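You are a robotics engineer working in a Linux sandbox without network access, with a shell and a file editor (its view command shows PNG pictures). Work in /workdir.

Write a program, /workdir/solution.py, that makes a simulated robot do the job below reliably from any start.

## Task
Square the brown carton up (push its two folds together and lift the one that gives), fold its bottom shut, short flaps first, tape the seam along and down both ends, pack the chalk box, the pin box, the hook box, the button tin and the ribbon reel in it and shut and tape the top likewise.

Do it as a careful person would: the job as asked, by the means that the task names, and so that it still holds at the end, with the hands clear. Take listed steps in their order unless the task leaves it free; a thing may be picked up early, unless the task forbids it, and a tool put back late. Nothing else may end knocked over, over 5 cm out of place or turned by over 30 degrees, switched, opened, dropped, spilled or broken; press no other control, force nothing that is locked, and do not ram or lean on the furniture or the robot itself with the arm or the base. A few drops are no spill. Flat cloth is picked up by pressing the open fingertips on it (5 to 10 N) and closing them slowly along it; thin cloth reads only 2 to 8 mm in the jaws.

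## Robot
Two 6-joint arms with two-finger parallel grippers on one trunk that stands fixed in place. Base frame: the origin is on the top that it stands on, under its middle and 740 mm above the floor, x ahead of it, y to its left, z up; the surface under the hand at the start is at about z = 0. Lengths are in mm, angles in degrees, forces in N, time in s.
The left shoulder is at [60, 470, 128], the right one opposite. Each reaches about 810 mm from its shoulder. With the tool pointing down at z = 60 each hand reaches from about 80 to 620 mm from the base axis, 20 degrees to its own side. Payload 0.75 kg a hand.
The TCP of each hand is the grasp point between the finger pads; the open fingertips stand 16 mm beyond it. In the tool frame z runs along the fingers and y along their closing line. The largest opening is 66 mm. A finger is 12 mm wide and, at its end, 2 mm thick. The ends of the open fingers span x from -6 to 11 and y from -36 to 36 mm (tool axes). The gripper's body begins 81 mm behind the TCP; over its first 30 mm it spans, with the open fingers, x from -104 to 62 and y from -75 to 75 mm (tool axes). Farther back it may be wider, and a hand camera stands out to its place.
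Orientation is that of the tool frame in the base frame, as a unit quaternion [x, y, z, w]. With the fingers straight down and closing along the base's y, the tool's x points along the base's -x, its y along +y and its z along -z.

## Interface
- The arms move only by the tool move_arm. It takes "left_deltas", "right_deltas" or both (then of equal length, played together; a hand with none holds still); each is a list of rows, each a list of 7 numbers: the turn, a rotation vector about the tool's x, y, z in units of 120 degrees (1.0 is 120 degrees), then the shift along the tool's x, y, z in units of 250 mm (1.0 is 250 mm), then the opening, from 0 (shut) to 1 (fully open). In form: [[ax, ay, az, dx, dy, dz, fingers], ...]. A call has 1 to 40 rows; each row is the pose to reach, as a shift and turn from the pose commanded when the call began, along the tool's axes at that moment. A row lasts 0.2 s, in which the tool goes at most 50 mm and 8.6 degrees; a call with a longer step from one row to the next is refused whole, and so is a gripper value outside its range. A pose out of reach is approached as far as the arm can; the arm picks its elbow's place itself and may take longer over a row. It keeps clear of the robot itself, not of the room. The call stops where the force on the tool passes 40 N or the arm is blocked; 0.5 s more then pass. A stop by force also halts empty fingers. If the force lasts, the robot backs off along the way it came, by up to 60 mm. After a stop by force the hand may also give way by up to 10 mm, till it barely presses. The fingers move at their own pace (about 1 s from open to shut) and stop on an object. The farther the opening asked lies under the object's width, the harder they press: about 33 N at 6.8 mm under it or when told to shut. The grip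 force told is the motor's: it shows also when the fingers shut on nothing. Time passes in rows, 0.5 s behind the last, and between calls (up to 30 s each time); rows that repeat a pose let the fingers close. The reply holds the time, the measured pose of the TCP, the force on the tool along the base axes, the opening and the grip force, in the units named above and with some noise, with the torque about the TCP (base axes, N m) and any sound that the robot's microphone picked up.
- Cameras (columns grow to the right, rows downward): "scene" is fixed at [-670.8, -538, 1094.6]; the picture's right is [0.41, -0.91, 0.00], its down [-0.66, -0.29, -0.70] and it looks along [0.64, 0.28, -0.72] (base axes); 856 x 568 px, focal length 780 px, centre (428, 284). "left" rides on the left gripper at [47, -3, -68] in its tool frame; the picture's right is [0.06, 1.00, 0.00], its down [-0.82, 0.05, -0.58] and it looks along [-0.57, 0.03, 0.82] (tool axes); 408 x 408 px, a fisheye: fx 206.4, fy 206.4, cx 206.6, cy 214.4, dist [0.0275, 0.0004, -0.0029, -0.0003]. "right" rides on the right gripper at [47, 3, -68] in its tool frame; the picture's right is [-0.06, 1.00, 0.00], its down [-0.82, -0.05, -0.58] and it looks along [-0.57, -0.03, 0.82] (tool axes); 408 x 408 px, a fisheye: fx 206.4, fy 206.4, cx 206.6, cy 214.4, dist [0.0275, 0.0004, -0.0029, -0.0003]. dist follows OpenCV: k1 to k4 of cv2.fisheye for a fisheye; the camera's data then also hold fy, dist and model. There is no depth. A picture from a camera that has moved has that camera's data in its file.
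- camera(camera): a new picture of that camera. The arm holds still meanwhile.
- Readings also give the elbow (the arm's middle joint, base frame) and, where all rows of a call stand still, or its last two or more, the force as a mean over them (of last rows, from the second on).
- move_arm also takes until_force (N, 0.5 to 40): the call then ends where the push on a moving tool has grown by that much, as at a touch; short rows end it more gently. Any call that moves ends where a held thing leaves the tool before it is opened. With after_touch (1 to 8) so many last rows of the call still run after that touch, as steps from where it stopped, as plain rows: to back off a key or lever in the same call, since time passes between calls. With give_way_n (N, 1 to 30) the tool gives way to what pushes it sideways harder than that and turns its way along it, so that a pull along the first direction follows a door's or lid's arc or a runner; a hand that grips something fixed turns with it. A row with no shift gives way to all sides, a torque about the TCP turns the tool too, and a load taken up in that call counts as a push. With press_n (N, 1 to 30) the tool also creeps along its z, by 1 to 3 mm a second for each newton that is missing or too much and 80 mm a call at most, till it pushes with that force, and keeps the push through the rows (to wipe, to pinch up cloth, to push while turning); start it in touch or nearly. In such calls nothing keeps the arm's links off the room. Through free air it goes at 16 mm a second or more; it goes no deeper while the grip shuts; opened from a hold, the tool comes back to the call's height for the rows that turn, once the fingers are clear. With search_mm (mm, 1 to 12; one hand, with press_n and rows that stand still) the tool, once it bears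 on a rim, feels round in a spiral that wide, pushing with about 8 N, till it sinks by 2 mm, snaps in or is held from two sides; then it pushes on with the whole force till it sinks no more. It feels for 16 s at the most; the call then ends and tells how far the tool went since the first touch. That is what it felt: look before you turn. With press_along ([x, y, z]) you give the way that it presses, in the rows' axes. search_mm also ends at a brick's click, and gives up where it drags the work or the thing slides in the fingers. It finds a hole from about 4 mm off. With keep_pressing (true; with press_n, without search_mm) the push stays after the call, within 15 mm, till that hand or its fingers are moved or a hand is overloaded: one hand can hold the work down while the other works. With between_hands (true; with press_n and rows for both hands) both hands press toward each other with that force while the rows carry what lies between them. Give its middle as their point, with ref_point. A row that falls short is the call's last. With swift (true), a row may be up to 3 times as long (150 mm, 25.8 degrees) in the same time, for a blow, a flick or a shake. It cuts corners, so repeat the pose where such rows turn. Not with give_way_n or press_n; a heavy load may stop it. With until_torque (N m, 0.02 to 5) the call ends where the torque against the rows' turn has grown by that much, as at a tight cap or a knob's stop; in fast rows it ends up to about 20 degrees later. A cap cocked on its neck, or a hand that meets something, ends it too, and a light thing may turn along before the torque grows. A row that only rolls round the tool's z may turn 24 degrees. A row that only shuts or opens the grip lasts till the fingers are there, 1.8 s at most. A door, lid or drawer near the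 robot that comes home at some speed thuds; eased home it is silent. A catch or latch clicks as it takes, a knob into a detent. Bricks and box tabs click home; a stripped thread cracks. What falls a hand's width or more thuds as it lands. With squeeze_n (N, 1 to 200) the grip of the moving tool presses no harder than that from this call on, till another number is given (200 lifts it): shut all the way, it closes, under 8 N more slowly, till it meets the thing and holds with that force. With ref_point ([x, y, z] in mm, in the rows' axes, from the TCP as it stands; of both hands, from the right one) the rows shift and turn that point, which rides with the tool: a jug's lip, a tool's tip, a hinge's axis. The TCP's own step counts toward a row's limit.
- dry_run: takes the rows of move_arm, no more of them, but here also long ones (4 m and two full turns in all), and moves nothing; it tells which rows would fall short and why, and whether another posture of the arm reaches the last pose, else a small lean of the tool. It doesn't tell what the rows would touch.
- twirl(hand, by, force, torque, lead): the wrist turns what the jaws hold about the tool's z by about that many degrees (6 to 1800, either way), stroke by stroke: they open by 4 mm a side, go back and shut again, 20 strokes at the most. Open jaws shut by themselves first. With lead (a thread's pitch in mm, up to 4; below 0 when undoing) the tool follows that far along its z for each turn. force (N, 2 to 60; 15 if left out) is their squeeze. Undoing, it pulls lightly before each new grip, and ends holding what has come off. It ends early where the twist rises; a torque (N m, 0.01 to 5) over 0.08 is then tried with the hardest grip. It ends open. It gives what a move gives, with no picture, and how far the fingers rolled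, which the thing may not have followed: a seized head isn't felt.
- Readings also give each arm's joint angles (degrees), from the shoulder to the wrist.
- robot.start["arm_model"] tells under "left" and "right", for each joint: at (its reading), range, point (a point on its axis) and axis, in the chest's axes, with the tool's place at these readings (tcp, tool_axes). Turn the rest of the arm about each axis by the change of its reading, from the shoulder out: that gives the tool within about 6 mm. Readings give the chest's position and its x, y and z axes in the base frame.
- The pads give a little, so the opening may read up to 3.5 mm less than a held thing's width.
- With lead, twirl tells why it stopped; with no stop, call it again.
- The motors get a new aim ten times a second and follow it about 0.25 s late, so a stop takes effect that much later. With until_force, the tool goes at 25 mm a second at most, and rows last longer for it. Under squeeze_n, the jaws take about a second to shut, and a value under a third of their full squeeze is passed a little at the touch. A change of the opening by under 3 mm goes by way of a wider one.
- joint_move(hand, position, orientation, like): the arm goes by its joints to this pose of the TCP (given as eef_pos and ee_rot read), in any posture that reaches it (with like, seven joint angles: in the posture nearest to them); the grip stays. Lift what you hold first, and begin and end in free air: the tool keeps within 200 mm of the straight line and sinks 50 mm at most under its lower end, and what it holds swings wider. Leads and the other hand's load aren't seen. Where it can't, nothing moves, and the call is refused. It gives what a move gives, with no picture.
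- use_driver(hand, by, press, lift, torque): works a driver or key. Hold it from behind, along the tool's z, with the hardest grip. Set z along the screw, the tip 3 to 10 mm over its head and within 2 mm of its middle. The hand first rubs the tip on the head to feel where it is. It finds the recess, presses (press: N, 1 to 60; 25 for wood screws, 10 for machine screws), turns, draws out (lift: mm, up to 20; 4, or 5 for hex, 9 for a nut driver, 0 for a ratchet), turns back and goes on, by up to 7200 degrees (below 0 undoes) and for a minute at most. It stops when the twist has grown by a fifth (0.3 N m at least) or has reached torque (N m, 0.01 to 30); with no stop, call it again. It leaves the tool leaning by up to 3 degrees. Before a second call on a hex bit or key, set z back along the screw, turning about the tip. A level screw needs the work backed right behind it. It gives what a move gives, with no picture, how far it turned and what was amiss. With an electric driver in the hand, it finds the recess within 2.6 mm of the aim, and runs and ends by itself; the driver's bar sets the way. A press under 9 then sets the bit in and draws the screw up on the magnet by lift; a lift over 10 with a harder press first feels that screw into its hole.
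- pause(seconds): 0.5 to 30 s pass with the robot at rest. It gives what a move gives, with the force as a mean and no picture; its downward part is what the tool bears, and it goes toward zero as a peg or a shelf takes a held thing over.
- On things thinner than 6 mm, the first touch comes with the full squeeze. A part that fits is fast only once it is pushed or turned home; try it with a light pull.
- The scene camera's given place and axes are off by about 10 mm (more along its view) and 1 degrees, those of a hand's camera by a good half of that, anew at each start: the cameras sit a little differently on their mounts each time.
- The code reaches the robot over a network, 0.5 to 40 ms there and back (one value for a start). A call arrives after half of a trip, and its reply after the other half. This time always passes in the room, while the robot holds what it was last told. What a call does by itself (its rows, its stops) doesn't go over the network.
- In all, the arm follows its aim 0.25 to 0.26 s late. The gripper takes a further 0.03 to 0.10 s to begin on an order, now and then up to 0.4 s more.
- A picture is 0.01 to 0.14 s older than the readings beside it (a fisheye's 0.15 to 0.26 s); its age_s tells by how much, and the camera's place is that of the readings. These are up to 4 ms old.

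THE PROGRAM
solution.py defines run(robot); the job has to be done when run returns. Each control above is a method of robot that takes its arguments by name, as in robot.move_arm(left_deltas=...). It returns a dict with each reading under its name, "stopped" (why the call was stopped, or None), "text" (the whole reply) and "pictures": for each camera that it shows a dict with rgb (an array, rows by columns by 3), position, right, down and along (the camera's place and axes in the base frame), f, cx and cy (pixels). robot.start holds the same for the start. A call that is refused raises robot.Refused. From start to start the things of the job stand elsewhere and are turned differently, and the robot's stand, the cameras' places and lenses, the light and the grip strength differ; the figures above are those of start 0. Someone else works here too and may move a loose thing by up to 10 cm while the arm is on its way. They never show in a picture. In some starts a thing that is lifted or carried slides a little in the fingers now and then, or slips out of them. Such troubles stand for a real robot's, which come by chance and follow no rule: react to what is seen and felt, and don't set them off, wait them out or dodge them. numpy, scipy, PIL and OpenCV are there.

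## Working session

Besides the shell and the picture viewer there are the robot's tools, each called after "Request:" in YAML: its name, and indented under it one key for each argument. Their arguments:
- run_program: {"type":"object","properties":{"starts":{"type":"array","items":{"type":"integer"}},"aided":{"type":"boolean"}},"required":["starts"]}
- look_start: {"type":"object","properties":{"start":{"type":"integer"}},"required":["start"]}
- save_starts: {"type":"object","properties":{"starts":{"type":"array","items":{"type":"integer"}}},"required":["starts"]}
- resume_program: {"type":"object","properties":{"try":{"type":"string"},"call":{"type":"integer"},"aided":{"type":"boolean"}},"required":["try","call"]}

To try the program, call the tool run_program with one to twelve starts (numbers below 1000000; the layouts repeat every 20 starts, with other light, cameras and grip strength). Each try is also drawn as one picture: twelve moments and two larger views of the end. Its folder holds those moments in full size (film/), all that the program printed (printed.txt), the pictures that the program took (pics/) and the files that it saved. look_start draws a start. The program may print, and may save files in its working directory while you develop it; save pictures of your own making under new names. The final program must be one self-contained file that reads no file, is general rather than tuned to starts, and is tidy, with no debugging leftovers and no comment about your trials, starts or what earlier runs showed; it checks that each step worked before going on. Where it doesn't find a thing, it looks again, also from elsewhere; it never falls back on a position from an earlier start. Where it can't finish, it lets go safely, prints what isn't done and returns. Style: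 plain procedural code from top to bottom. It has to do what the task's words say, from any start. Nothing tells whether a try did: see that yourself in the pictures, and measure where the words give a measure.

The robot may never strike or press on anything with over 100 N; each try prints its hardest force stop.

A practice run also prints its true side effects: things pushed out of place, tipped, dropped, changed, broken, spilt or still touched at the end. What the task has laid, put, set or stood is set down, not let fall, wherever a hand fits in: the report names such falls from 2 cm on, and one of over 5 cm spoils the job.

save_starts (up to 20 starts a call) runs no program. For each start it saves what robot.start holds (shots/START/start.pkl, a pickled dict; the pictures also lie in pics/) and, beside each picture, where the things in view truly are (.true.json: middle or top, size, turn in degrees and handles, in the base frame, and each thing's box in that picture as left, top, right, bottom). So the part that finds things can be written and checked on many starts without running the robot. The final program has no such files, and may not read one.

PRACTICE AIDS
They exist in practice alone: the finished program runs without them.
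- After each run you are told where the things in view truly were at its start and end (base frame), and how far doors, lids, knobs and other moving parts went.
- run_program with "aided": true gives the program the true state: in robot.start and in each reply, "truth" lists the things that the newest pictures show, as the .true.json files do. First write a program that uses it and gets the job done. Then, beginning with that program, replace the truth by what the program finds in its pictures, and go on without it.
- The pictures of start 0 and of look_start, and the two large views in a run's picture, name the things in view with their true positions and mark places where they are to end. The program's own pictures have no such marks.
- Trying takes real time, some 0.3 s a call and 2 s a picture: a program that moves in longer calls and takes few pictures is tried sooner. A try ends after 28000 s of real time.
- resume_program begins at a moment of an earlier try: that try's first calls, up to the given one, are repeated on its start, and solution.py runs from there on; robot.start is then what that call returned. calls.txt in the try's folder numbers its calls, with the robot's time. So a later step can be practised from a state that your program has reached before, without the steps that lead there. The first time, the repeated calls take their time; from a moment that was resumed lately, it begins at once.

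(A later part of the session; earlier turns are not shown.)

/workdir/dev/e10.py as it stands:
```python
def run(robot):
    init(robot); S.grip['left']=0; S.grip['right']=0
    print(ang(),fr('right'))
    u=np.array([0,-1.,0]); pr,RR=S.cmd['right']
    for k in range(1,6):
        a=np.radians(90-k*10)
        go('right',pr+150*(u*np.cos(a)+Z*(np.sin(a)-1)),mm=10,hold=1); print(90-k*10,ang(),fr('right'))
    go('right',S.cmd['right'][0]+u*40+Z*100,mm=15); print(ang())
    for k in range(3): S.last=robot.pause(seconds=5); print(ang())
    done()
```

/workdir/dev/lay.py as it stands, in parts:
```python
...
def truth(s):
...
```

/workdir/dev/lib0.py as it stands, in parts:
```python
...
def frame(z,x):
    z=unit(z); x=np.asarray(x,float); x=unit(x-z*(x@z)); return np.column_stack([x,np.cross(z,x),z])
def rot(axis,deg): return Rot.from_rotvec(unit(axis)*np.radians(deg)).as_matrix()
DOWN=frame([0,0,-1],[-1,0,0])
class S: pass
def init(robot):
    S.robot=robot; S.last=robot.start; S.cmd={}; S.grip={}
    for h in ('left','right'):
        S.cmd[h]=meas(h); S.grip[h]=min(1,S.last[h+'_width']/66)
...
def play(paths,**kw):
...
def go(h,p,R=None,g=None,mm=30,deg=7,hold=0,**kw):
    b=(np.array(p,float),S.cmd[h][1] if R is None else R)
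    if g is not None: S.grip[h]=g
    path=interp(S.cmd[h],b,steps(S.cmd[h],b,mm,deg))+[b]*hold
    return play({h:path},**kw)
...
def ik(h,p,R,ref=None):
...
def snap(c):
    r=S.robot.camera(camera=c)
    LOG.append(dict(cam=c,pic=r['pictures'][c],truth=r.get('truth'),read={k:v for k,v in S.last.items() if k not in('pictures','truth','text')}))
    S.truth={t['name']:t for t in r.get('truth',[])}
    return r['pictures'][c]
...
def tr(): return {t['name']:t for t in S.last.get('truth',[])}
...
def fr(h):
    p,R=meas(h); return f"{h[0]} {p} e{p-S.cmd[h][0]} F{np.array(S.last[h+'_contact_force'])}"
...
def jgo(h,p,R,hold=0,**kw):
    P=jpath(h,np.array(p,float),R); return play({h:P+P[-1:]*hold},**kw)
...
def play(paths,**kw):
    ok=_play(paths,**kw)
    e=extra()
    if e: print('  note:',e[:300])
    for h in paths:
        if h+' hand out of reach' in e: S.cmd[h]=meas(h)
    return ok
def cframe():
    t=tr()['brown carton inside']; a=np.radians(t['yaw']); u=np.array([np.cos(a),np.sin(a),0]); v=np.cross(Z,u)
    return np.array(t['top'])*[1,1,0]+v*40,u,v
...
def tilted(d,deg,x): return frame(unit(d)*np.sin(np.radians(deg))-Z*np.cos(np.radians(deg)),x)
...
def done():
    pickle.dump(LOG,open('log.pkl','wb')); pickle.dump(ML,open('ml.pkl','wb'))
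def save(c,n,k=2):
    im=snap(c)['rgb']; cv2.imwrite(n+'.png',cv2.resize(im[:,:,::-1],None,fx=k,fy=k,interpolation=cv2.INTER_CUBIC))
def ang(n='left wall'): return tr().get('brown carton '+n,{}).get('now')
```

Request:
resume_program:
  try: "runs/023_start11"
  call: 30
  aided: true

```text
start 11: the program ran to its end; ended at 71 s after 9 calls; force stops 0; side effects: carton left is still touched; picture: runs/024_start11/film.png
truly, at the start (base frame, mm): brown carton middle [138.0, -253.0, 2.0], turned -92.0 degrees; chalk box middle [188.0, 60.0, 26.0], turned 87.0 degrees; brown carton inside top [99.0, -251.0, 79.0], turned -92.0 degrees; pin box middle [282.0, 242.0, 23.0], turned 95.0 degrees; hook box middle [284.0, 142.0, 25.0], turned 91.0 degrees; button tin middle [184.0, 246.0, 26.0], turned 91.0 degrees; ribbon reel middle [184.0, 154.0, 26.0], turned 81.0 degrees; carton leaflet middle [470.0, -345.0, 133.0], turned -90.0 degrees; trimmings board middle [234.0, 153.0, 6.0], turned 91.0 degrees; brown carton front top flap middle [222.0, -256.0, 2.0], turned to 0.0 degrees (shut 90.0, open 0.0); brown carton left top flap middle [220.0, -221.0, 8.0], turned to 0.0 degrees (shut 90.0, open 0.0); brown carton back top flap middle [216.0, -406.0, 11.0], turned to 0.0 degrees (shut 90.0, open 0.0); brown carton left wall middle [140.0, -217.0, 8.0], turned to 2.0 degrees (shut 90.0, open 0.0); brown carton back wall middle [132.0, -402.0, 11.0], turned to 178.0 degrees (shut 90.0, open 0.0); green t-shirt middle [633.0, 4.0, 29.0]; purple shorts middle [465.0, 284.0, 22.0]
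truly, at the end (base frame, mm): brown carton middle [251.0, -124.0, 2.0], turned -89.0 degrees; chalk box middle [188.0, 60.0, 26.0], turned 87.0 degrees; brown carton inside top [211.0, -124.0, 79.0], turned -89.0 degrees; pin box middle [282.0, 242.0, 23.0], turned 95.0 degrees; hook box middle [288.0, 141.0, 25.0], turned 93.0 degrees; button tin middle [184.0, 246.0, 26.0], turned 91.0 degrees; ribbon reel middle [184.0, 154.0, 26.0], turned 81.0 degrees; brown carton left wall middle [250.0, -75.0, 47.0], turned to 33.5 degrees (shut 90.0, open 0.0); brown carton left bottom flap middle [170.0, -77.0, 47.0], turned to 0.0 degrees (shut 90.0, open 0.0); brown carton left top flap middle [330.0, -74.0, 47.0], turned to 0.0 degrees (shut 90.0, open 0.0); brown carton front bottom flap middle [167.0, -125.0, 2.0], turned to 0.1 degrees (shut 90.0, open 0.0); brown carton front top flap middle [335.0, -122.0, 2.0], turned to 0.1 degrees (shut 90.0, open 0.0); trimmings board middle [234.0, 153.0, 6.0], turned 91.0 degrees; brown carton back wall middle [253.0, -249.0, 88.0], turned to 146.5 degrees (shut 90.0, open 0.0); brown carton right wall middle [254.0, -297.0, 44.0], turned to 33.5 degrees (shut 90.0, open 0.0); brown carton back bottom flap middle [169.0, -250.0, 88.0], turned to 0.0 degrees (shut 90.0, open 0.0)
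truly, parts that move: brown carton front top flap turns from 90 (shut) to 0 (open) degrees: 0 at the start, 0 to 0.1 on the way, 0.1 at the end; brown carton left top flap turns from 90 (shut) to 0 (open) degrees: 0 at the start, 0 to 0 on the way, 0 at the end; brown carton back top flap turns from 90 (shut) to 0 (open) degrees: 0 at the start, -0.2 to 0 on the way, -0.2 at the end; brown carton left wall turns from 90 (shut) to 0 (open) degrees: 2 at the start, 2 to 93.7 on the way, 33.5 at the end; brown carton back wall turns from 90 (shut) to 0 (open) degrees: 178 at the start, 86.3 to 178 on the way, 146.5 at the end; brown carton left bottom flap turns from 90 (shut) to 0 (open) degrees: 0 at the start, 0 to 0 on the way, 0 at the end; brown carton front bottom flap turns from 90 (shut) to 0 (open) degrees: 0 at the start, 0 to 0.1 on the way, 0.1 at the end; brown carton back bottom flap turns from 90 (shut) to 0 (open) degrees: 0 at the start, 0 to 0 on the way, 0 at the end
93.7 r [ 248.7 -237.7  158.3] e[0. 0. 0.] F[-2.3 -6.5  1. ]
80 86.3 r [ 250.8 -256.8  157.8] e[2.1 6.9 1.8] F[1.6 1.  0.9]
70 76.3 r [ 251.6 -282.5  151.2] e[2.9 6.5 1.9] F[2.  0.8 2.1]
60 66.1 r [ 251.  -306.9  140.5] e[2.3 5.8 2.3] F[2.3 0.7 1.3]
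50 55.8 r [ 251.9 -328.9  126.6] e[3.2 5.2 3.4] F[ 0.6 -3.3  4.8]
40 45.4 r [ 253.2 -348.6  108.8] e[4.5 4.  4.1] F[ 1.1 -4.   6.7]
33.9
33.9
33.5
33.5
```

```bash
cd /workdir
sed -i "s/    u=np.array(\[0,-1.,0\])/    for k in range(3): S.last=robot.pause(seconds=20); print(ang(),S.last['right_mean force'])\n    u=np.array([0,-1.,0])/" dev/e10.py; cat dev/lib0.py dev/e10.py > solution.py
```

```text
(no output)
```

Request:
resume_program:
  try: "runs/023_start11"
  call: 30
  aided: true

```text
start 11: the program ran to its end; ended at 132 s after 12 calls; force stops 0; side effects: carton left is still touched; picture: runs/025_start11/film.png
truly, at the start (base frame, mm): brown carton middle [138.0, -253.0, 2.0], turned -92.0 degrees; chalk box middle [188.0, 60.0, 26.0], turned 87.0 degrees; brown carton inside top [99.0, -251.0, 79.0], turned -92.0 degrees; pin box middle [282.0, 242.0, 23.0], turned 95.0 degrees; hook box middle [284.0, 142.0, 25.0], turned 91.0 degrees; button tin middle [184.0, 246.0, 26.0], turned 91.0 degrees; ribbon reel middle [184.0, 154.0, 26.0], turned 81.0 degrees; carton leaflet middle [470.0, -345.0, 133.0], turned -90.0 degrees; trimmings board middle [234.0, 153.0, 6.0], turned 91.0 degrees; brown carton front top flap middle [222.0, -256.0, 2.0], turned to 0.0 degrees (shut 90.0, open 0.0); brown carton left top flap middle [220.0, -221.0, 8.0], turned to 0.0 degrees (shut 90.0, open 0.0); brown carton back top flap middle [216.0, -406.0, 11.0], turned to 0.0 degrees (shut 90.0, open 0.0); brown carton left wall middle [140.0, -217.0, 8.0], turned to 2.0 degrees (shut 90.0, open 0.0); brown carton back wall middle [132.0, -402.0, 11.0], turned to 178.0 degrees (shut 90.0, open 0.0); green t-shirt middle [633.0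, 4.0, 29.0]; purple shorts middle [465.0, 284.0, 22.0]
truly, at the end (base frame, mm): brown carton middle [252.0, -124.0, 2.0], turned -89.0 degrees; chalk box middle [188.0, 60.0, 26.0], turned 87.0 degrees; brown carton inside top [212.0, -125.0, 79.0], turned -89.0 degrees; pin box middle [283.0, 242.0, 23.0], turned 95.0 degrees; hook box middle [289.0, 141.0, 25.0], turned 94.0 degrees; button tin middle [184.0, 246.0, 26.0], turned 91.0 degrees; ribbon reel middle [184.0, 154.0, 26.0], turned 81.0 degrees; brown carton left wall middle [251.0, -68.0, 56.0], turned to 43.2 degrees (shut 90.0, open 0.0); brown carton left bottom flap middle [171.0, -69.0, 56.0], turned to 0.0 degrees (shut 90.0, open 0.0); brown carton left top flap middle [331.0, -66.0, 56.0], turned to 0.0 degrees (shut 90.0, open 0.0); brown carton front bottom flap middle [168.0, -126.0, 2.0], turned to 0.1 degrees (shut 90.0, open 0.0); brown carton front top flap middle [336.0, -123.0, 2.0], turned to 0.1 degrees (shut 90.0, open 0.0); trimmings board middle [234.0, 153.0, 6.0], turned 91.0 degrees; brown carton right wall middle [255.0, -290.0, 54.0], turned to 43.2 degrees (shut 90.0, open 0.0); brown carton back wall middle [254.0, -233.0, 108.0], turned to 136.8 degrees (shut 90.0, open 0.0); brown carton right bottom flap middle [175.0, -292.0, 54.0], turned to 0.0 degrees (shut 90.0, open 0.0)
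truly, parts that move: brown carton front top flap turns from 90 (shut) to 0 (open) degrees: 0 at the start, 0 to 0.1 on the way, 0.1 at the end; brown carton left top flap turns from 90 (shut) to 0 (open) degrees: 0 at the start, 0 to 0 on the way, 0 at the end; brown carton back top flap turns from 90 (shut) to 0 (open) degrees: 0 at the start, -0.2 to 0 on the way, -0.2 at the end; brown carton left wall turns from 90 (shut) to 0 (open) degrees: 2 at the start, 2 to 94 on the way, 43.2 at the end; brown carton back wall turns from 90 (shut) to 0 (open) degrees: 178 at the start, 86 to 178 on the way, 136.8 at the end; brown carton right wall turns from 90 (shut) to 0 (open) degrees: 93.7 at the start, 43.2 to 94 on the way, 43.2 at the end; brown carton left bottom flap turns from 90 (shut) to 0 (open) degrees: 0 at the start, 0 to 0 on the way, 0 at the end; brown carton right bottom flap turns from 90 (shut) to 0 (open) degrees: 0 at the start, 0 to 0 on the way, 0 at the end
93.7 r [ 248.7 -237.7  158.3] e[0. 0. 0.] F[-2.3 -6.5  1. ]
93.8 [-1.18, -6.29, 0.15]
93.9 [-0.56, -5.56, 0.33]
94.0 [-0.43, -5.1, 0.38]
80 86.5 r [ 250.8 -257.   158. ] e[2.1 6.7 2. ] F[1.9 2.3 1. ]
70 76.6 r [ 250.9 -282.1  150.9] e[2.2 6.9 1.6] F[2.  1.5 1. ]
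60 66.5 r [ 250.8 -306.6  140.5] e[2.1 6.1 2.3] F[ 2.2 -0.3  3.1]
50 56.5 r [ 251.7 -328.6  126.4] e[3.  5.5 3.2] F[ 0.6 -2.4  5.3]
40 45.7 r [ 253.1 -349.   108.1] e[4.4 3.6 3.4] F[ 0.9 -4.2  7.2]
43.2
43.2
43.2
43.2
```

```bash
cd /workdir && cat > dev/e10.py <<'E'
def run(robot):
    init(robot); S.grip['left']=0; S.grip['right']=0
    c,u,v=cframe(); hinge=c+110*u+Z*4
    pr,RR=S.cmd['right']; tip=pr+RR[:,2]*16
    print(tip-hinge)
    R2=tilted(-u,-5,-v)
    d=tip-hinge; r=np.hypot(d@u,d[2]); a0=np.degrees(np.arctan2(d[2],d@u))
    def P(a,r): a=np.radians(a); return hinge+r*(u*np.cos(a)+Z*np.sin(a))+v*(d@v)-R2[:,2]*16
    go('right',P(a0-1,r+3),R2,deg=4); print(ang(),fr('right'))
    go('right',P(a0+3,r-4),hold=1); print(ang(),fr('right'))
    go('left',S.cmd['left'][0]-u*10+Z*50,mm=15); go('left',S.cmd['left'][0]-u*150+Z*100); print(ang(),fr('right'),cframe()[0])
    for top in (130,150):
        for a in range(100,top+1,10):
            go('right',P(a-4,r-6),mm=10,hold=1); print(a,ang(),fr('right'),cframe()[0])
        S.last=robot.pause(seconds=3)
        play({'right':[(P(a,r-6),R2) for a in range(top-8,60,-4)]}); print('rel',ang())
        S.last=robot.pause(seconds=3); print(ang())
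    done()
E
cat dev/lib0.py dev/e10.py > solution.py
```

```text
(no output)
```

Request:
resume_program:
  try: "runs/023_start11"
  call: 30
  aided: true

```text
start 11: the program ran to its end; ended at 88 s after 20 calls; force stops 0; side effects: none; picture: runs/026_start11/film.png
truly, at the start (base frame, mm): brown carton middle [138.0, -253.0, 2.0], turned -92.0 degrees; chalk box middle [188.0, 60.0, 26.0], turned 87.0 degrees; brown carton inside top [99.0, -251.0, 79.0], turned -92.0 degrees; pin box middle [282.0, 242.0, 23.0], turned 95.0 degrees; hook box middle [284.0, 142.0, 25.0], turned 91.0 degrees; button tin middle [184.0, 246.0, 26.0], turned 91.0 degrees; ribbon reel middle [184.0, 154.0, 26.0], turned 81.0 degrees; carton leaflet middle [470.0, -345.0, 133.0], turned -90.0 degrees; trimmings board middle [234.0, 153.0, 6.0], turned 91.0 degrees; brown carton front top flap middle [222.0, -256.0, 2.0], turned to 0.0 degrees (shut 90.0, open 0.0); brown carton left top flap middle [220.0, -221.0, 8.0], turned to 0.0 degrees (shut 90.0, open 0.0); brown carton back top flap middle [216.0, -406.0, 11.0], turned to 0.0 degrees (shut 90.0, open 0.0); brown carton left wall middle [140.0, -217.0, 8.0], turned to 2.0 degrees (shut 90.0, open 0.0); brown carton back wall middle [132.0, -402.0, 11.0], turned to 178.0 degrees (shut 90.0, open 0.0); green t-shirt middle [633.0, 4.0, 29.0]; purple shorts middle [465.0, 284.0, 22.0]
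truly, at the end (base frame, mm): brown carton middle [250.0, -78.0, 2.0], turned -88.0 degrees; chalk box middle [187.0, 98.0, 26.0], turned 92.0 degrees; brown carton inside top [210.0, -79.0, 79.0], turned -88.0 degrees; pin box middle [281.0, 265.0, 23.0], turned 95.0 degrees; hook box middle [291.0, 166.0, 25.0], turned 94.0 degrees; button tin middle [183.0, 269.0, 26.0], turned 92.0 degrees; ribbon reel middle [183.0, 177.0, 26.0], turned 82.0 degrees; brown carton right wall middle [253.0, -190.0, 79.0], turned to 90.1 degrees (shut 90.0, open 0.0); brown carton right bottom flap middle [173.0, -192.0, 79.0], turned to 0.0 degrees (shut 90.0, open 0.0); brown carton right top flap middle [333.0, -188.0, 79.0], turned to -0.0 degrees (shut 90.0, open 0.0); brown carton left wall middle [247.0, 34.0, 79.0], turned to 90.1 degrees (shut 90.0, open 0.0); trimmings board middle [233.0, 176.0, 6.0], turned 92.0 degrees; brown carton left top flap middle [327.0, 35.0, 79.0], turned to 0.8 degrees (shut 90.0, open 0.0); brown carton left bottom flap middle [167.0, 31.0, 79.0], turned to 0.1 degrees (shut 90.0, open 0.0); brown carton back wall middle [250.0, -78.0, 155.0], turned to 89.9 degrees (shut 90.0, open 0.0); brown carton back bottom flap middle [166.0, -80.0, 155.0], turned to 0.1 degrees (shut 90.0, open 0.0)
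truly, parts that move: brown carton front top flap turns from 90 (shut) to 0 (open) degrees: 0 at the start, 0 to 0.3 on the way, 0.3 at the end; brown carton left top flap turns from 90 (shut) to 0 (open) degrees: 0 at the start, 0 to 0.8 on the way, 0.8 at the end; brown carton back top flap turns from 90 (shut) to 0 (open) degrees: 0 at the start, -0.2 to 0 on the way, -0.1 at the end; brown carton left wall turns from 90 (shut) to 0 (open) degrees: 2 at the start, 2 to 135 on the way, 90.1 at the end; brown carton back wall turns from 90 (shut) to 0 (open) degrees: 178 at the start, 45 to 178 on the way, 89.9 at the end; brown carton right wall turns from 90 (shut) to 0 (open) degrees: 93.7 at the start, 67.7 to 135 on the way, 90.1 at the end; brown carton left bottom flap turns from 90 (shut) to 0 (open) degrees: 0 at the start, 0 to 0.1 on the way, 0.1 at the end; brown carton right bottom flap turns from 90 (shut) to 0 (open) degrees: 0 at the start, 0 to 0 on the way, 0 at the end
[ -4.2   0.3 138.7]
93.4 r [ 250.7 -236.5  161.8] e[ 2.  -1.4  0.1] F[-1.8 -6.7 -1.7]
95.8 r [ 252.8 -233.1  159.9] e[ 4.2 -7.6  5.4] F[ -3.3 -13.   10. ]
88.7 r [ 248.8 -222.8  157.7] e[0.2 2.7 3.2] F[-1.1 -2.2  1.2] [250.  -95.6   0. ]
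100 91.0 r [ 248.8 -218.1  155.6] e[0.3 1.  3.6] F[-1.4 -2.1  2.4] [249.  -95.6   0. ]
110 100.8 r [ 248.5 -194.3  151.1] e[0.4 2.1 3.6] F[-1.4 -2.8  1.5] [249.  -95.6   0. ]
120 110.5 r [ 248.3 -172.6  143.6] e[0.6 2.2 4.4] F[-1.7 -2.5  0.6] [249.  -98.3   0. ]
130 120.4 r [ 248.3 -153.7  130.9] e[0.9 1.3 3.6] F[-1.  -3.4  0.6] [ 249.  -100.3    0. ]
rel 67.7
67.7
100 91.2 r [ 249.1 -217.   153.5] e[0.6 2.1 1.5] F[-1.  -2.  -1.3] [250.  -94.3   0. ]
110 100.9 r [ 248.8 -193.8  150.7] e[0.7 2.6 3.2] F[-1.5 -2.8 -0.4] [250.  -95.3   0. ]
120 110.3 r [ 248.  -173.2  142.4] e[0.3 1.6 3.2] F[-1.6 -4.  -1.5] [250.  -97.3   0. ]
130 120.1 r [ 247.9 -154.2  130.6] e[0.5 0.8 3.3] F[-1.  -3.5  0.5] [250.  -99.3   0. ]
140 131.6 r [ 248.3 -136.8  115.4] e[1.3 0.7 3.3] F[-1.  -3.9  1.6] [ 250.  -101.3    0. ]
150 135.0 r [ 248.9 -122.1   98.8] e[2.1 0.8 4.6] F[-1.2 -5.7  3.1] [250.  -79.6   0. ]
rel 90.1
90.1
```

```bash
cd /workdir
python3 - <<'E'
import pickle,cv2,numpy as np
ims=[]
for s in (11,13,14):
    L=pickle.load(open(f'runs/005_start{s}/log.pkl','rb'))
    print([e['cam'] for e in L])
    e=L[2]; ims.append(cv2.resize(e['pic']['rgb'][:,:,::-1],None,fx=1.6,fy=1.6,interpolation=cv2.INTER_CUBIC))
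    print([t for t in e['truth'] if 'gun' in t['name'] or 'tape' in t['name']], e['pic']['position'])
cv2.imwrite('dev/a.png',np.hstack(ims))
E
```

```text
['left', 'right', 'right', 'scene']
[{'name': 'red tape gun', 'centre': [160.0, -685.0, 29.0], 'size': [307.0, 125.0, 58.0], 'yaw': 0.0, 'tilt': 0, 'foot_top_z': [0.0, 58.0], 'handles': [[66.0, -702.0, 29.0]]}] [ 158.4 -613.5  365.1]
['left', 'right', 'right', 'scene']
[{'name': 'red tape gun', 'centre': [133.0, -635.0, 29.0], 'size': [307.0, 125.0, 58.0], 'yaw': 6.0, 'tilt': 0, 'foot_top_z': [0.0, 58.0], 'handles': [[41.0, -661.0, 29.0]]}] [ 157.5 -615.   365.5]
['left', 'right', 'right', 'scene']
[{'name': 'red tape gun', 'centre': [161.0, -650.0, 29.0], 'size': [307.0, 125.0, 58.0], 'yaw': -2.0, 'tilt': 0, 'foot_top_z': [0.0, 58.0], 'handles': [[66.0, -664.0, 29.0]]}] [ 162.5 -615.6  366.7]
```

View /workdir/dev/a.png

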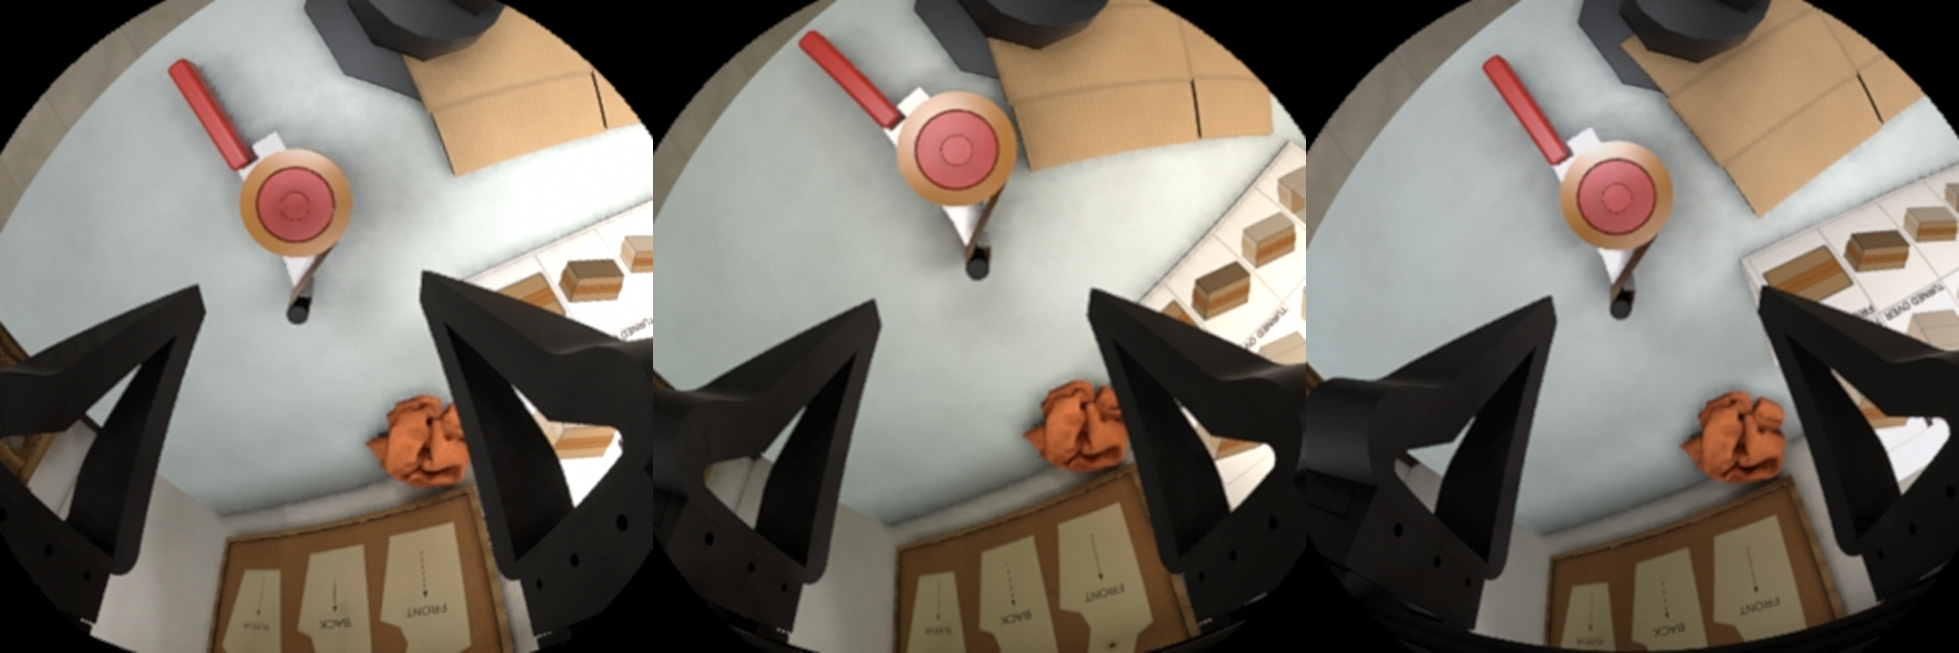

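```bash
cd /workdir && cat > dev/e11.py <<'E'
def gun():
    t=tr().get('red tape gun'); 
    return t and (t['centre'],t['yaw'],t['tilt'],t.get('handles'))
def run(robot):
    init(robot)
    jgo('right',[230,-660,200],DOWN,hold=1); save('right','g0')
    t=S.truth['red tape gun']; H=np.array(t['handles'][0]); Rg=rot(Z,t['yaw']); X=Rg[:,0]; Y=Rg[:,1]
    roller=H+X*235
    R=tilted(-X,35,-X)
    jgo('right',roller+Z*120-R@[47,-3,-68]+Y*10,R,hold=2); save('right','g1',3)
    jgo('right',roller+Z*220-X*100-R@[47,-3,-68]+Y*10,R,hold=2); save('right','g2',3)
    R=tilted(-Y,20,Y)
    jgo('right',roller+Y*110+Z*75-X*10-R@[47,-3,-68],R,hold=2); save('right','g3',3)
    R=tilted(X,20,-X)
    jgo('right',H+X*20+Z*150,R); go('right',H+X*20,hold=2); save('right','g4'); print(fr('right'),gun())
    go('right',H+X*20,g=0,hold=8); print(fr('right'),gun(),S.last['right_width'],S.last['right_grip_force'])
    for dz in (20,50,100,200):
        go('right',H+X*20+Z*dz,mm=10,hold=4); print(dz,fr('right'),S.last['right_mean force'],S.last['right_ft_torque'],gun())
    save('right','g5')
    for k in range(2): S.last=robot.pause(seconds=5); print(gun())
    done()
E
cat dev/lib0.py dev/e11.py > solution.py
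```

```text
(no output)
```

Request:
run_program:
  starts: [11]
  aided: true

```text
start 11: the program ran to its end; ended at 41 s after 19 calls; force stops 0; side effects: tape gun is still touched; picture: runs/027_start11/film.png
truly, at the start (base frame, mm): brown carton middle [138.0, -253.0, 2.0], turned -92.0 degrees; chalk box middle [188.0, 60.0, 26.0], turned 87.0 degrees; brown carton inside top [99.0, -251.0, 79.0], turned -92.0 degrees; pin box middle [282.0, 242.0, 23.0], turned 95.0 degrees; hook box middle [284.0, 142.0, 25.0], turned 91.0 degrees; button tin middle [184.0, 246.0, 26.0], turned 91.0 degrees; ribbon reel middle [184.0, 154.0, 26.0], turned 81.0 degrees; carton leaflet middle [470.0, -345.0, 133.0], turned -90.0 degrees; trimmings board middle [234.0, 153.0, 6.0], turned 91.0 degrees; brown carton front top flap middle [222.0, -256.0, 2.0], turned to 0.0 degrees (shut 90.0, open 0.0); brown carton left top flap middle [220.0, -221.0, 8.0], turned to 0.0 degrees (shut 90.0, open 0.0); brown carton back top flap middle [216.0, -406.0, 11.0], turned to 0.0 degrees (shut 90.0, open 0.0); brown carton left wall middle [140.0, -217.0, 8.0], turned to 2.0 degrees (shut 90.0, open 0.0); brown carton back wall middle [132.0, -402.0, 11.0], turned to 178.0 degrees (shut 90.0, open 0.0); green t-shirt middle [633.0, 4.0, 29.0]; purple shorts middle [465.0, 284.0, 22.0]
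truly, at the end (base frame, mm): brown carton middle [138.0, -253.0, 2.0], turned -92.0 degrees; chalk box middle [188.0, 60.0, 26.0], turned 87.0 degrees; brown carton inside top [99.0, -251.0, 79.0], turned -92.0 degrees; pin box middle [282.0, 242.0, 23.0], turned 95.0 degrees; hook box middle [284.0, 142.0, 25.0], turned 91.0 degrees; button tin middle [184.0, 246.0, 26.0], turned 91.0 degrees; ribbon reel middle [184.0, 154.0, 26.0], turned 81.0 degrees; red tape gun middle [129.0, -681.0, 201.0], turned 5.0 degrees; trimmings board middle [234.0, 153.0, 6.0], turned 91.0 degrees; green t-shirt middle [633.0, 4.0, 29.0]; purple shorts middle [465.0, 284.0, 22.0]; brown carton left top flap middle [220.0, -221.0, 8.0], turned to 0.0 degrees (shut 90.0, open 0.0); brown carton right top flap middle [210.0, -441.0, 4.0], turned to -0.0 degrees (shut 90.0, open 0.0); brown carton back wall middle [132.0, -402.0, 11.0], turned to 178.0 degrees (shut 90.0, open 0.0); brown carton back bottom flap middle [48.0, -399.0, 11.0], turned to 0.0 degrees (shut 90.0, open 0.0); brown carton front top flap middle [222.0, -256.0, 2.0], turned to 0.0 degrees (shut 90.0, open 0.0)
truly, parts that move: brown carton front top flap turns from 90 (shut) to 0 (open) degrees: 0 at the start, 0 to 0 on the way, 0 at the end; brown carton left top flap turns from 90 (shut) to 0 (open) degrees: 0 at the start, 0 to 0 on the way, 0 at the end; brown carton back top flap turns from 90 (shut) to 0 (open) degrees: 0 at the start, 0 to 0 on the way, 0 at the end; brown carton left wall turns from 90 (shut) to 0 (open) degrees: 2 at the start, 2 to 2 on the way, 2 at the end; brown carton back wall turns from 90 (shut) to 0 (open) degrees: 178 at the start, 178 to 178 on the way, 178 at the end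; brown carton back bottom flap turns from 90 (shut) to 0 (open) degrees: 0 at the start, 0 to 0 on the way, 0 at the end; brown carton right top flap turns from 90 (shut) to 0 (open) degrees: -0 at the start, -0 to -0 on the way, -0 at the end; brown carton right wall turns from 90 (shut) to 0 (open) degrees: 2 at the start, 2 to 2 on the way, 2 at the end
r [  89.  -699.7   27.4] e[ 3.   2.3 -1.6] F[-0.5  0.1  1.4] ([132.0, -694.0, 29.0], -2.0, 0, [[38.0, -707.0, 29.0]])
r [  89.9 -699.5   26.9] e[ 3.9  2.5 -2.1] F[ 1.4 -0.9  4.6] ([133.0, -687.0, 29.0], -1.0, 0, [[39.0, -702.0, 29.0]]) 23.1 27.5
20 r [  90.1 -693.4   40.2] e[ 4.1  8.6 -8.8] F[ 0.3 -0.2 -5.9] [0.12, -0.2, -5.39] [-0.18, 0.14, -0.06] ([132.0, -674.0, 38.0], 5.0, 5, [[41.0, -700.0, 45.0]])
50 r [  89.4 -694.2   69. ] e[  3.4   7.8 -10. ] F[ 0.2 -0.2 -6.2] [0.1, -0.47, -5.71] [-0.14, 0.22, -0.04] ([132.0, -675.0, 59.0], 6.0, 13, [[43.0, -701.0, 80.0]])
100 r [  88.4 -695.1  118.3] e[  2.4   6.9 -10.7] F[-0.1 -0.5 -6.7] [0.49, -0.43, -6.17] [-0.15, 0.29, -0.05] ([131.0, -676.0, 100.0], 5.0, 22, [[46.0, -701.0, 135.0]])
200 r [  85.4 -699.6  217.1] e[ -0.6   2.4 -11.9] F[-0.1 -0.7 -5.5] [0.15, -0.46, -5.85] [-0.19, 0.27, -0.04] ([129.0, -680.0, 199.0], 5.0, 22, [[44.0, -704.0, 234.0]])
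([129.0, -680.0, 200.0], 5.0, 22, [[44.0, -705.0, 235.0]])
([129.0, -681.0, 201.0], 5.0, 22, [[44.0, -705.0, 236.0]])
```

```bash
cd /workdir && python3 - <<'E'
import cv2,numpy as np
d='runs/027_start11/'
r=lambda n,s:cv2.resize(cv2.imread(d+n+'.png'),(s,s))
cv2.imwrite('dev/a.png',np.vstack([np.hstack([r('g1',816),r('g3',816)]),np.hstack([r('g2',544),r('g4',544),r('g5',544)])]))
E
```

```text
(no output)
```

View /workdir/dev/a.png

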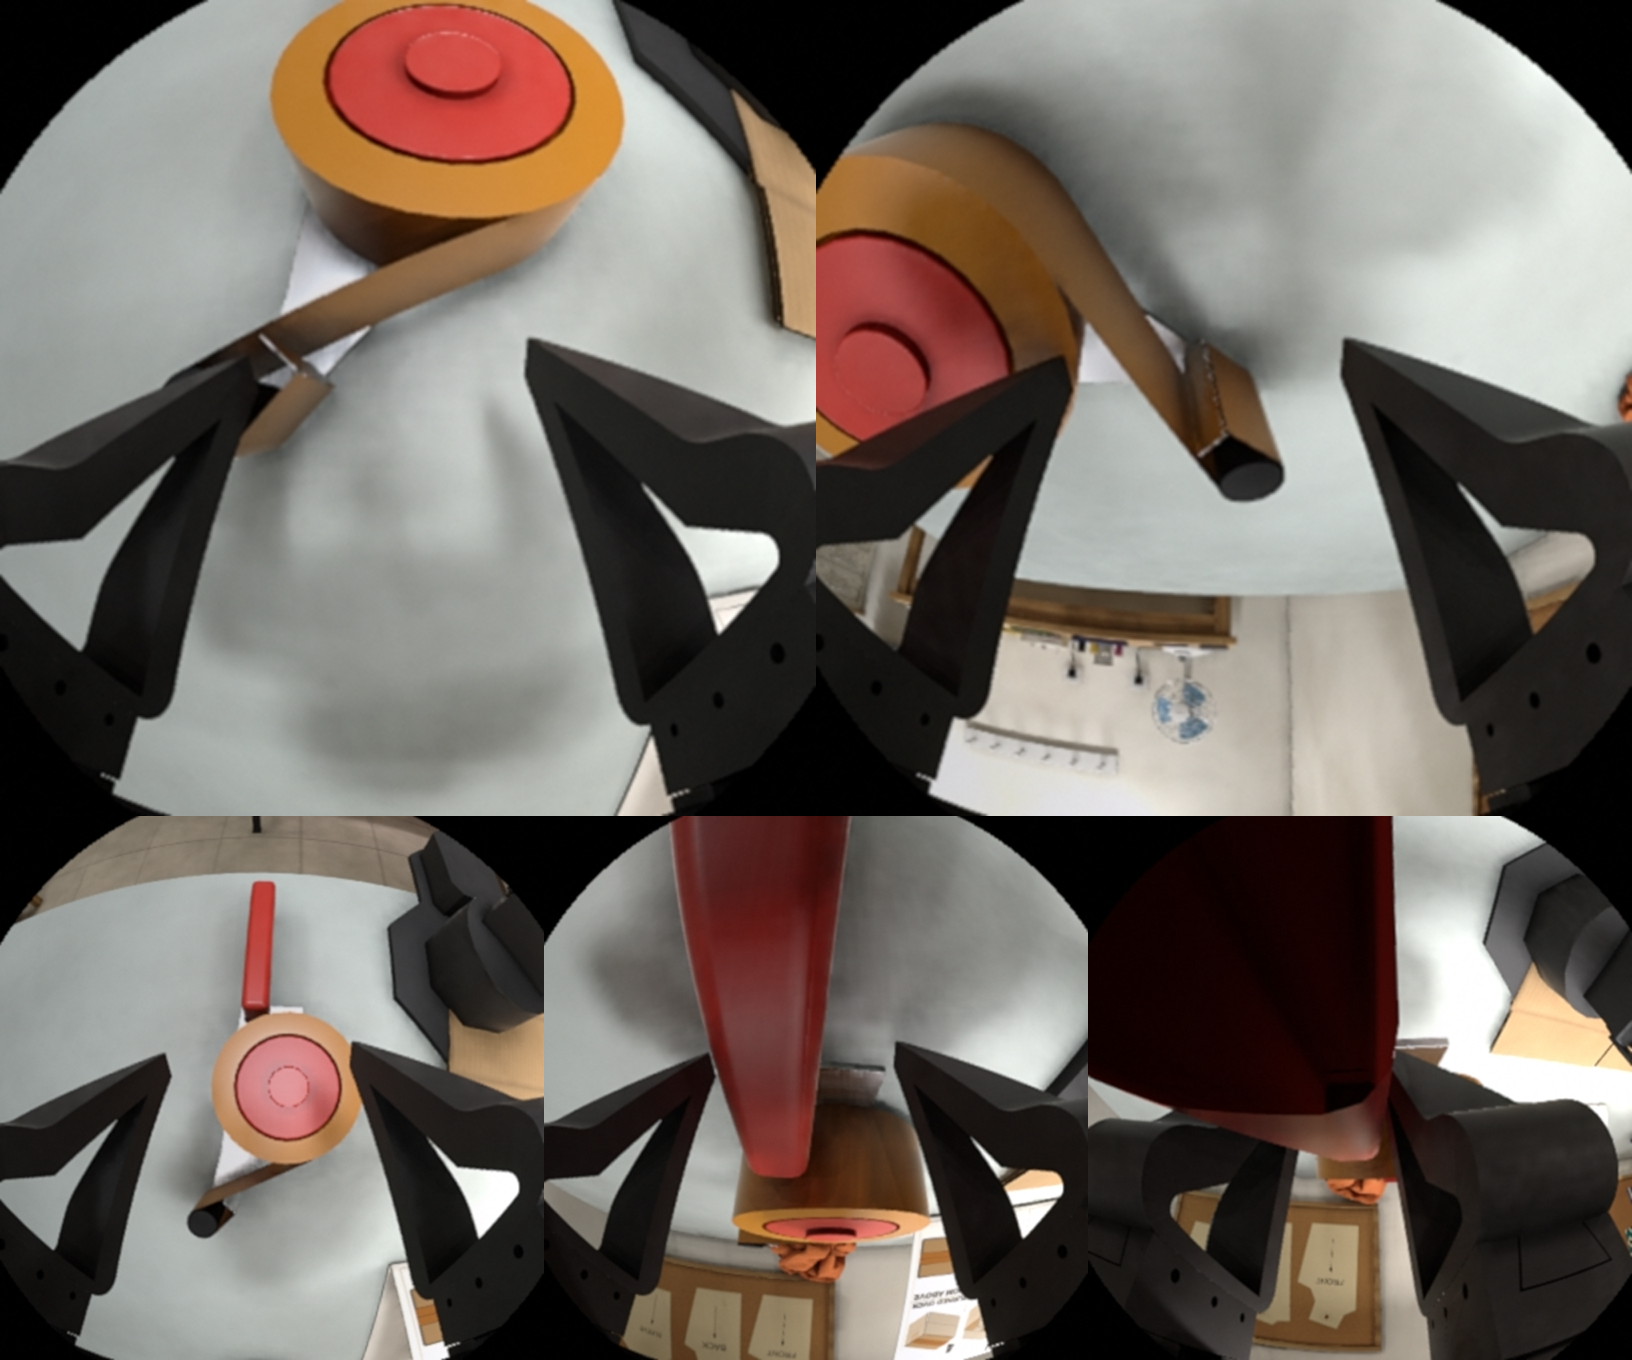

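```bash
cd /workdir && cat > dev/cam.py <<'E'
import numpy as np, cv2
def axes(p): return np.array([p['right'],p['down'],p['along']],float)
def project(p,P):
    q=(np.asarray(P,float)-p['position'])@axes(p).T
    if 'dist' not in p or p.get('dist') is None:
        return np.stack([p['cx']+p['f']*q[...,0]/q[...,2],p['cy']+p['f']*q[...,1]/q[...,2]],-1)
    r=np.hypot(q[...,0],q[...,1])+1e-9; t=np.arctan2(r,q[...,2]); k=p['dist']
    d=t*(1+k[0]*t**2+k[1]*t**4+k[2]*t**6+k[3]*t**8)
    return np.stack([p['cx']+p['f']*d*q[...,0]/r,p['cy']+p['fy']*d*q[...,1]/r],-1)
def topview(p,z,o,X,Y,xr,yr,s=2):
    a=np.arange(xr[0],xr[1],1/s); b=np.arange(yr[1],yr[0],-1/s)
    P=np.array([o[0],o[1],z])+a[None,:,None]*X+b[:,None,None]*Y
    uv=project(p,P).astype(np.float32)
    return cv2.remap(p['rgb'][:,:,::-1].copy(),uv[...,0],uv[...,1],cv2.INTER_CUBIC)
E
python3 - <<'E'
import pickle,sys; sys.path.insert(0,'dev')
from cam import *
L=pickle.load(open('runs/027_start11/log.pkl','rb'))
print({k:v for k,v in L[0]['pic'].items() if k!='rgb'})
out=[]
for e in (L[0],L[2]):
    t=[t for t in e['truth'] if 'gun' in t['name']][0]; print(t['centre'],t['yaw'],t['handles'])
    im=topview(e['pic'],54,t['handles'][0],np.array([1.,0,0]),np.array([0,1.,0]),(-80,280),(-60,110),4)
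    for g in range(-80,280,20): cv2.line(im,((g+80)*4,0),((g+80)*4,12),(0,0,0)); cv2.putText(im,str(g),((g+80)*4-10,26),0,0.45,(0,0,0))
    for g in range(-60,110,20): cv2.line(im,(0,(110-g)*4),(12,(110-g)*4),(0,0,0)); cv2.putText(im,str(g),(14,(110-g)*4+4),0,0.45,(0,0,0))
    out.append(im)
cv2.imwrite('dev/a.png',np.vstack(out))
E
```

```text
{'position': array([ 185.3, -658.2,  265.3]), 'right': array([0.0611, 0.9979, 0.0209]), 'down': array([ 0.8182, -0.0621,  0.5716]), 'along': array([ 0.5718, -0.0179, -0.8202]), 'f': 206.4, 'cx': 206.6, 'cy': 214.4, 'fy': 206.4, 'dist': array([ 0.0275,  0.0004, -0.0029, -0.0003]), 'model': 'fisheye', 'age_s': 0.171}
[160.0, -685.0, 29.0] 0.0 [[66.0, -702.0, 29.0]]
[160.0, -685.0, 29.0] 0.0 [[66.0, -702.0, 29.0]]
```

View /workdir/dev/a.png

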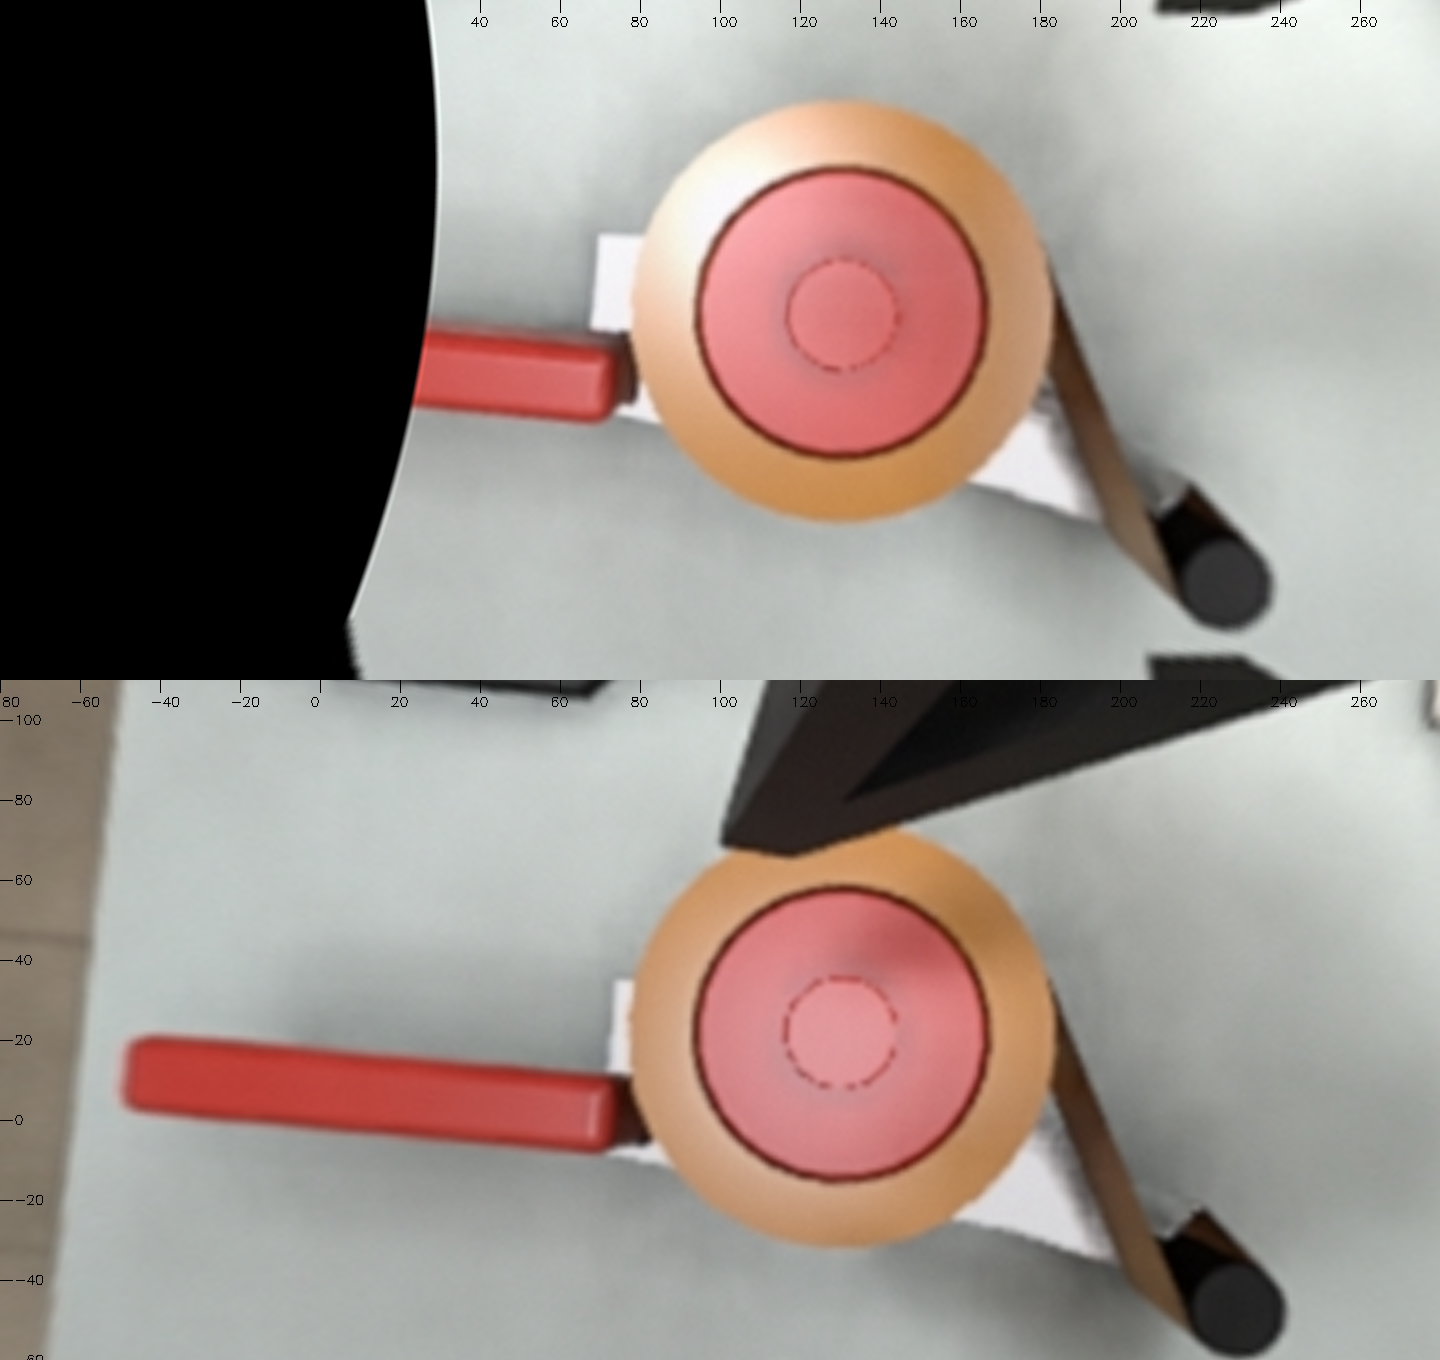

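```bash
cd /workdir
cat >> dev/lib0.py <<'E'
MP={'brown carton':('centre',(0,0,-77)),'brown carton back wall':('centre',(0,0,77)),'brown carton left wall':('centre',(-112,0,0)),'brown carton right wall':('centre',(112,0,0)),'brown carton inside':('top',(0,-40,0))}
for _e,_s in (('top',1),('bottom',-1)):
    for _n,_p in (('front',(0,45.5,-77)),('back',(0,45.5,77)),('left',(-112,41.5,0)),('right',(112,41.5,0))): MP[f'brown carton {_n} {_e} flap']=('pivot',(_p[0],_p[1]*_s,_p[2]))
def cpose():
    T=tr(); A=[];B=[]
    for n,(k,p) in MP.items():
        if n in T and k in T[n] and 'inside' not in n: A.append(p); B.append(T[n][k])
    A=np.array(A,float);B=np.array(B,float); R=Rot.align_vectors(B-B.mean(0),A-A.mean(0))[0].as_matrix()
    return B.mean(0)-R@A.mean(0),R
def cs(tag=''):
    T=tr(); s=' '.join(f"{n[13:].replace(' flap','').replace('bottom','B').replace('top','T').replace(' ','')}={t['now']:.0f}" for n,t in sorted(T.items()) if 'now' in t and n[13:] not in('back wall',))
    try: c,R=cpose(); print(tag,'c',c,'u',np.round(R[:,0],2).tolist(),'v',np.round(R[:,1],2).tolist(),s)
    except Exception as e: print(tag,s)
X=np.array([1.,0,0]); Y=np.array([0,1.,0])
E
tail -2 runs/026_start11/calls.txt
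cat > dev/e12.py <<'E'
def run(robot):
    init(robot); S.grip['left']=0; S.grip['right']=1
    jgo('left',[200,250,300],DOWN)
    go('right',S.cmd['right'][0]+[0,-60,60]); snap('scene'); S.last=robot.pause(seconds=0.5); cs()
    c,C=cpose(); u,v,w=C.T
    t=np.radians(30)
    zc=np.array([0,np.cos(t),-np.sin(t)])
    for sg in (1,-1):
        Rt=frame(zc,[sg,0,0]); pt=np.array([40,-45.5,77])-zc*62
        C1=np.column_stack([-X,-Z,-Y]); 
        print(sg,ik('right',c+C@pt,C@Rt),ik('right',np.array([190,-100,125])+C1@pt,C1@Rt))
    Rt=frame(zc,[-1,0,0])
    def P(c,C): return c+C@pt,C@Rt
    p,R=P(c,C); p=p-w*12
    jgo('right',p-R[:,2]*50+[0,-120,40],R); go('right',p-R[:,2]*50); go('right',p,hold=1); print(fr('right'))
    go('right',p+w*12,g=0,mm=3,hold=4); print(fr('right'),S.last['right_width']); cs()
    rv=Rot.from_matrix(C1@C.T).as_rotvec()
    c1=np.array([210,-100,150])
    for k in range(1,7):
        a=min(1,k/4); b=max(0,(k-2)/4)
        Ck=rot(Z,-92*b)@rot(u,-90*a)@C
        low=120*abs(Ck[2,1])+79*abs(Ck[2,2])
        ck=c+(c1-c)*k/6; ck[2]=low+10+15*k/6
        go('right',*P(ck,Ck),mm=20,deg=6); print(k,fr('right')); cs()
    save('scene','s1',1)
    ck[2]=120; go('right',*P(ck,Ck),mm=10,hold=2); cs()
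    go('right',S.cmd['right'][0],g=1,hold=5); cs()
    go('right',S.cmd['right'][0]-S.cmd['right'][1][:,2]*80); cs()
    save('scene','s2',1)
    done()
E
cat dev/lib0.py dev/e12.py > solution.py
```

```text
49 84.0 s move_arm
50 87.5 s pause
```

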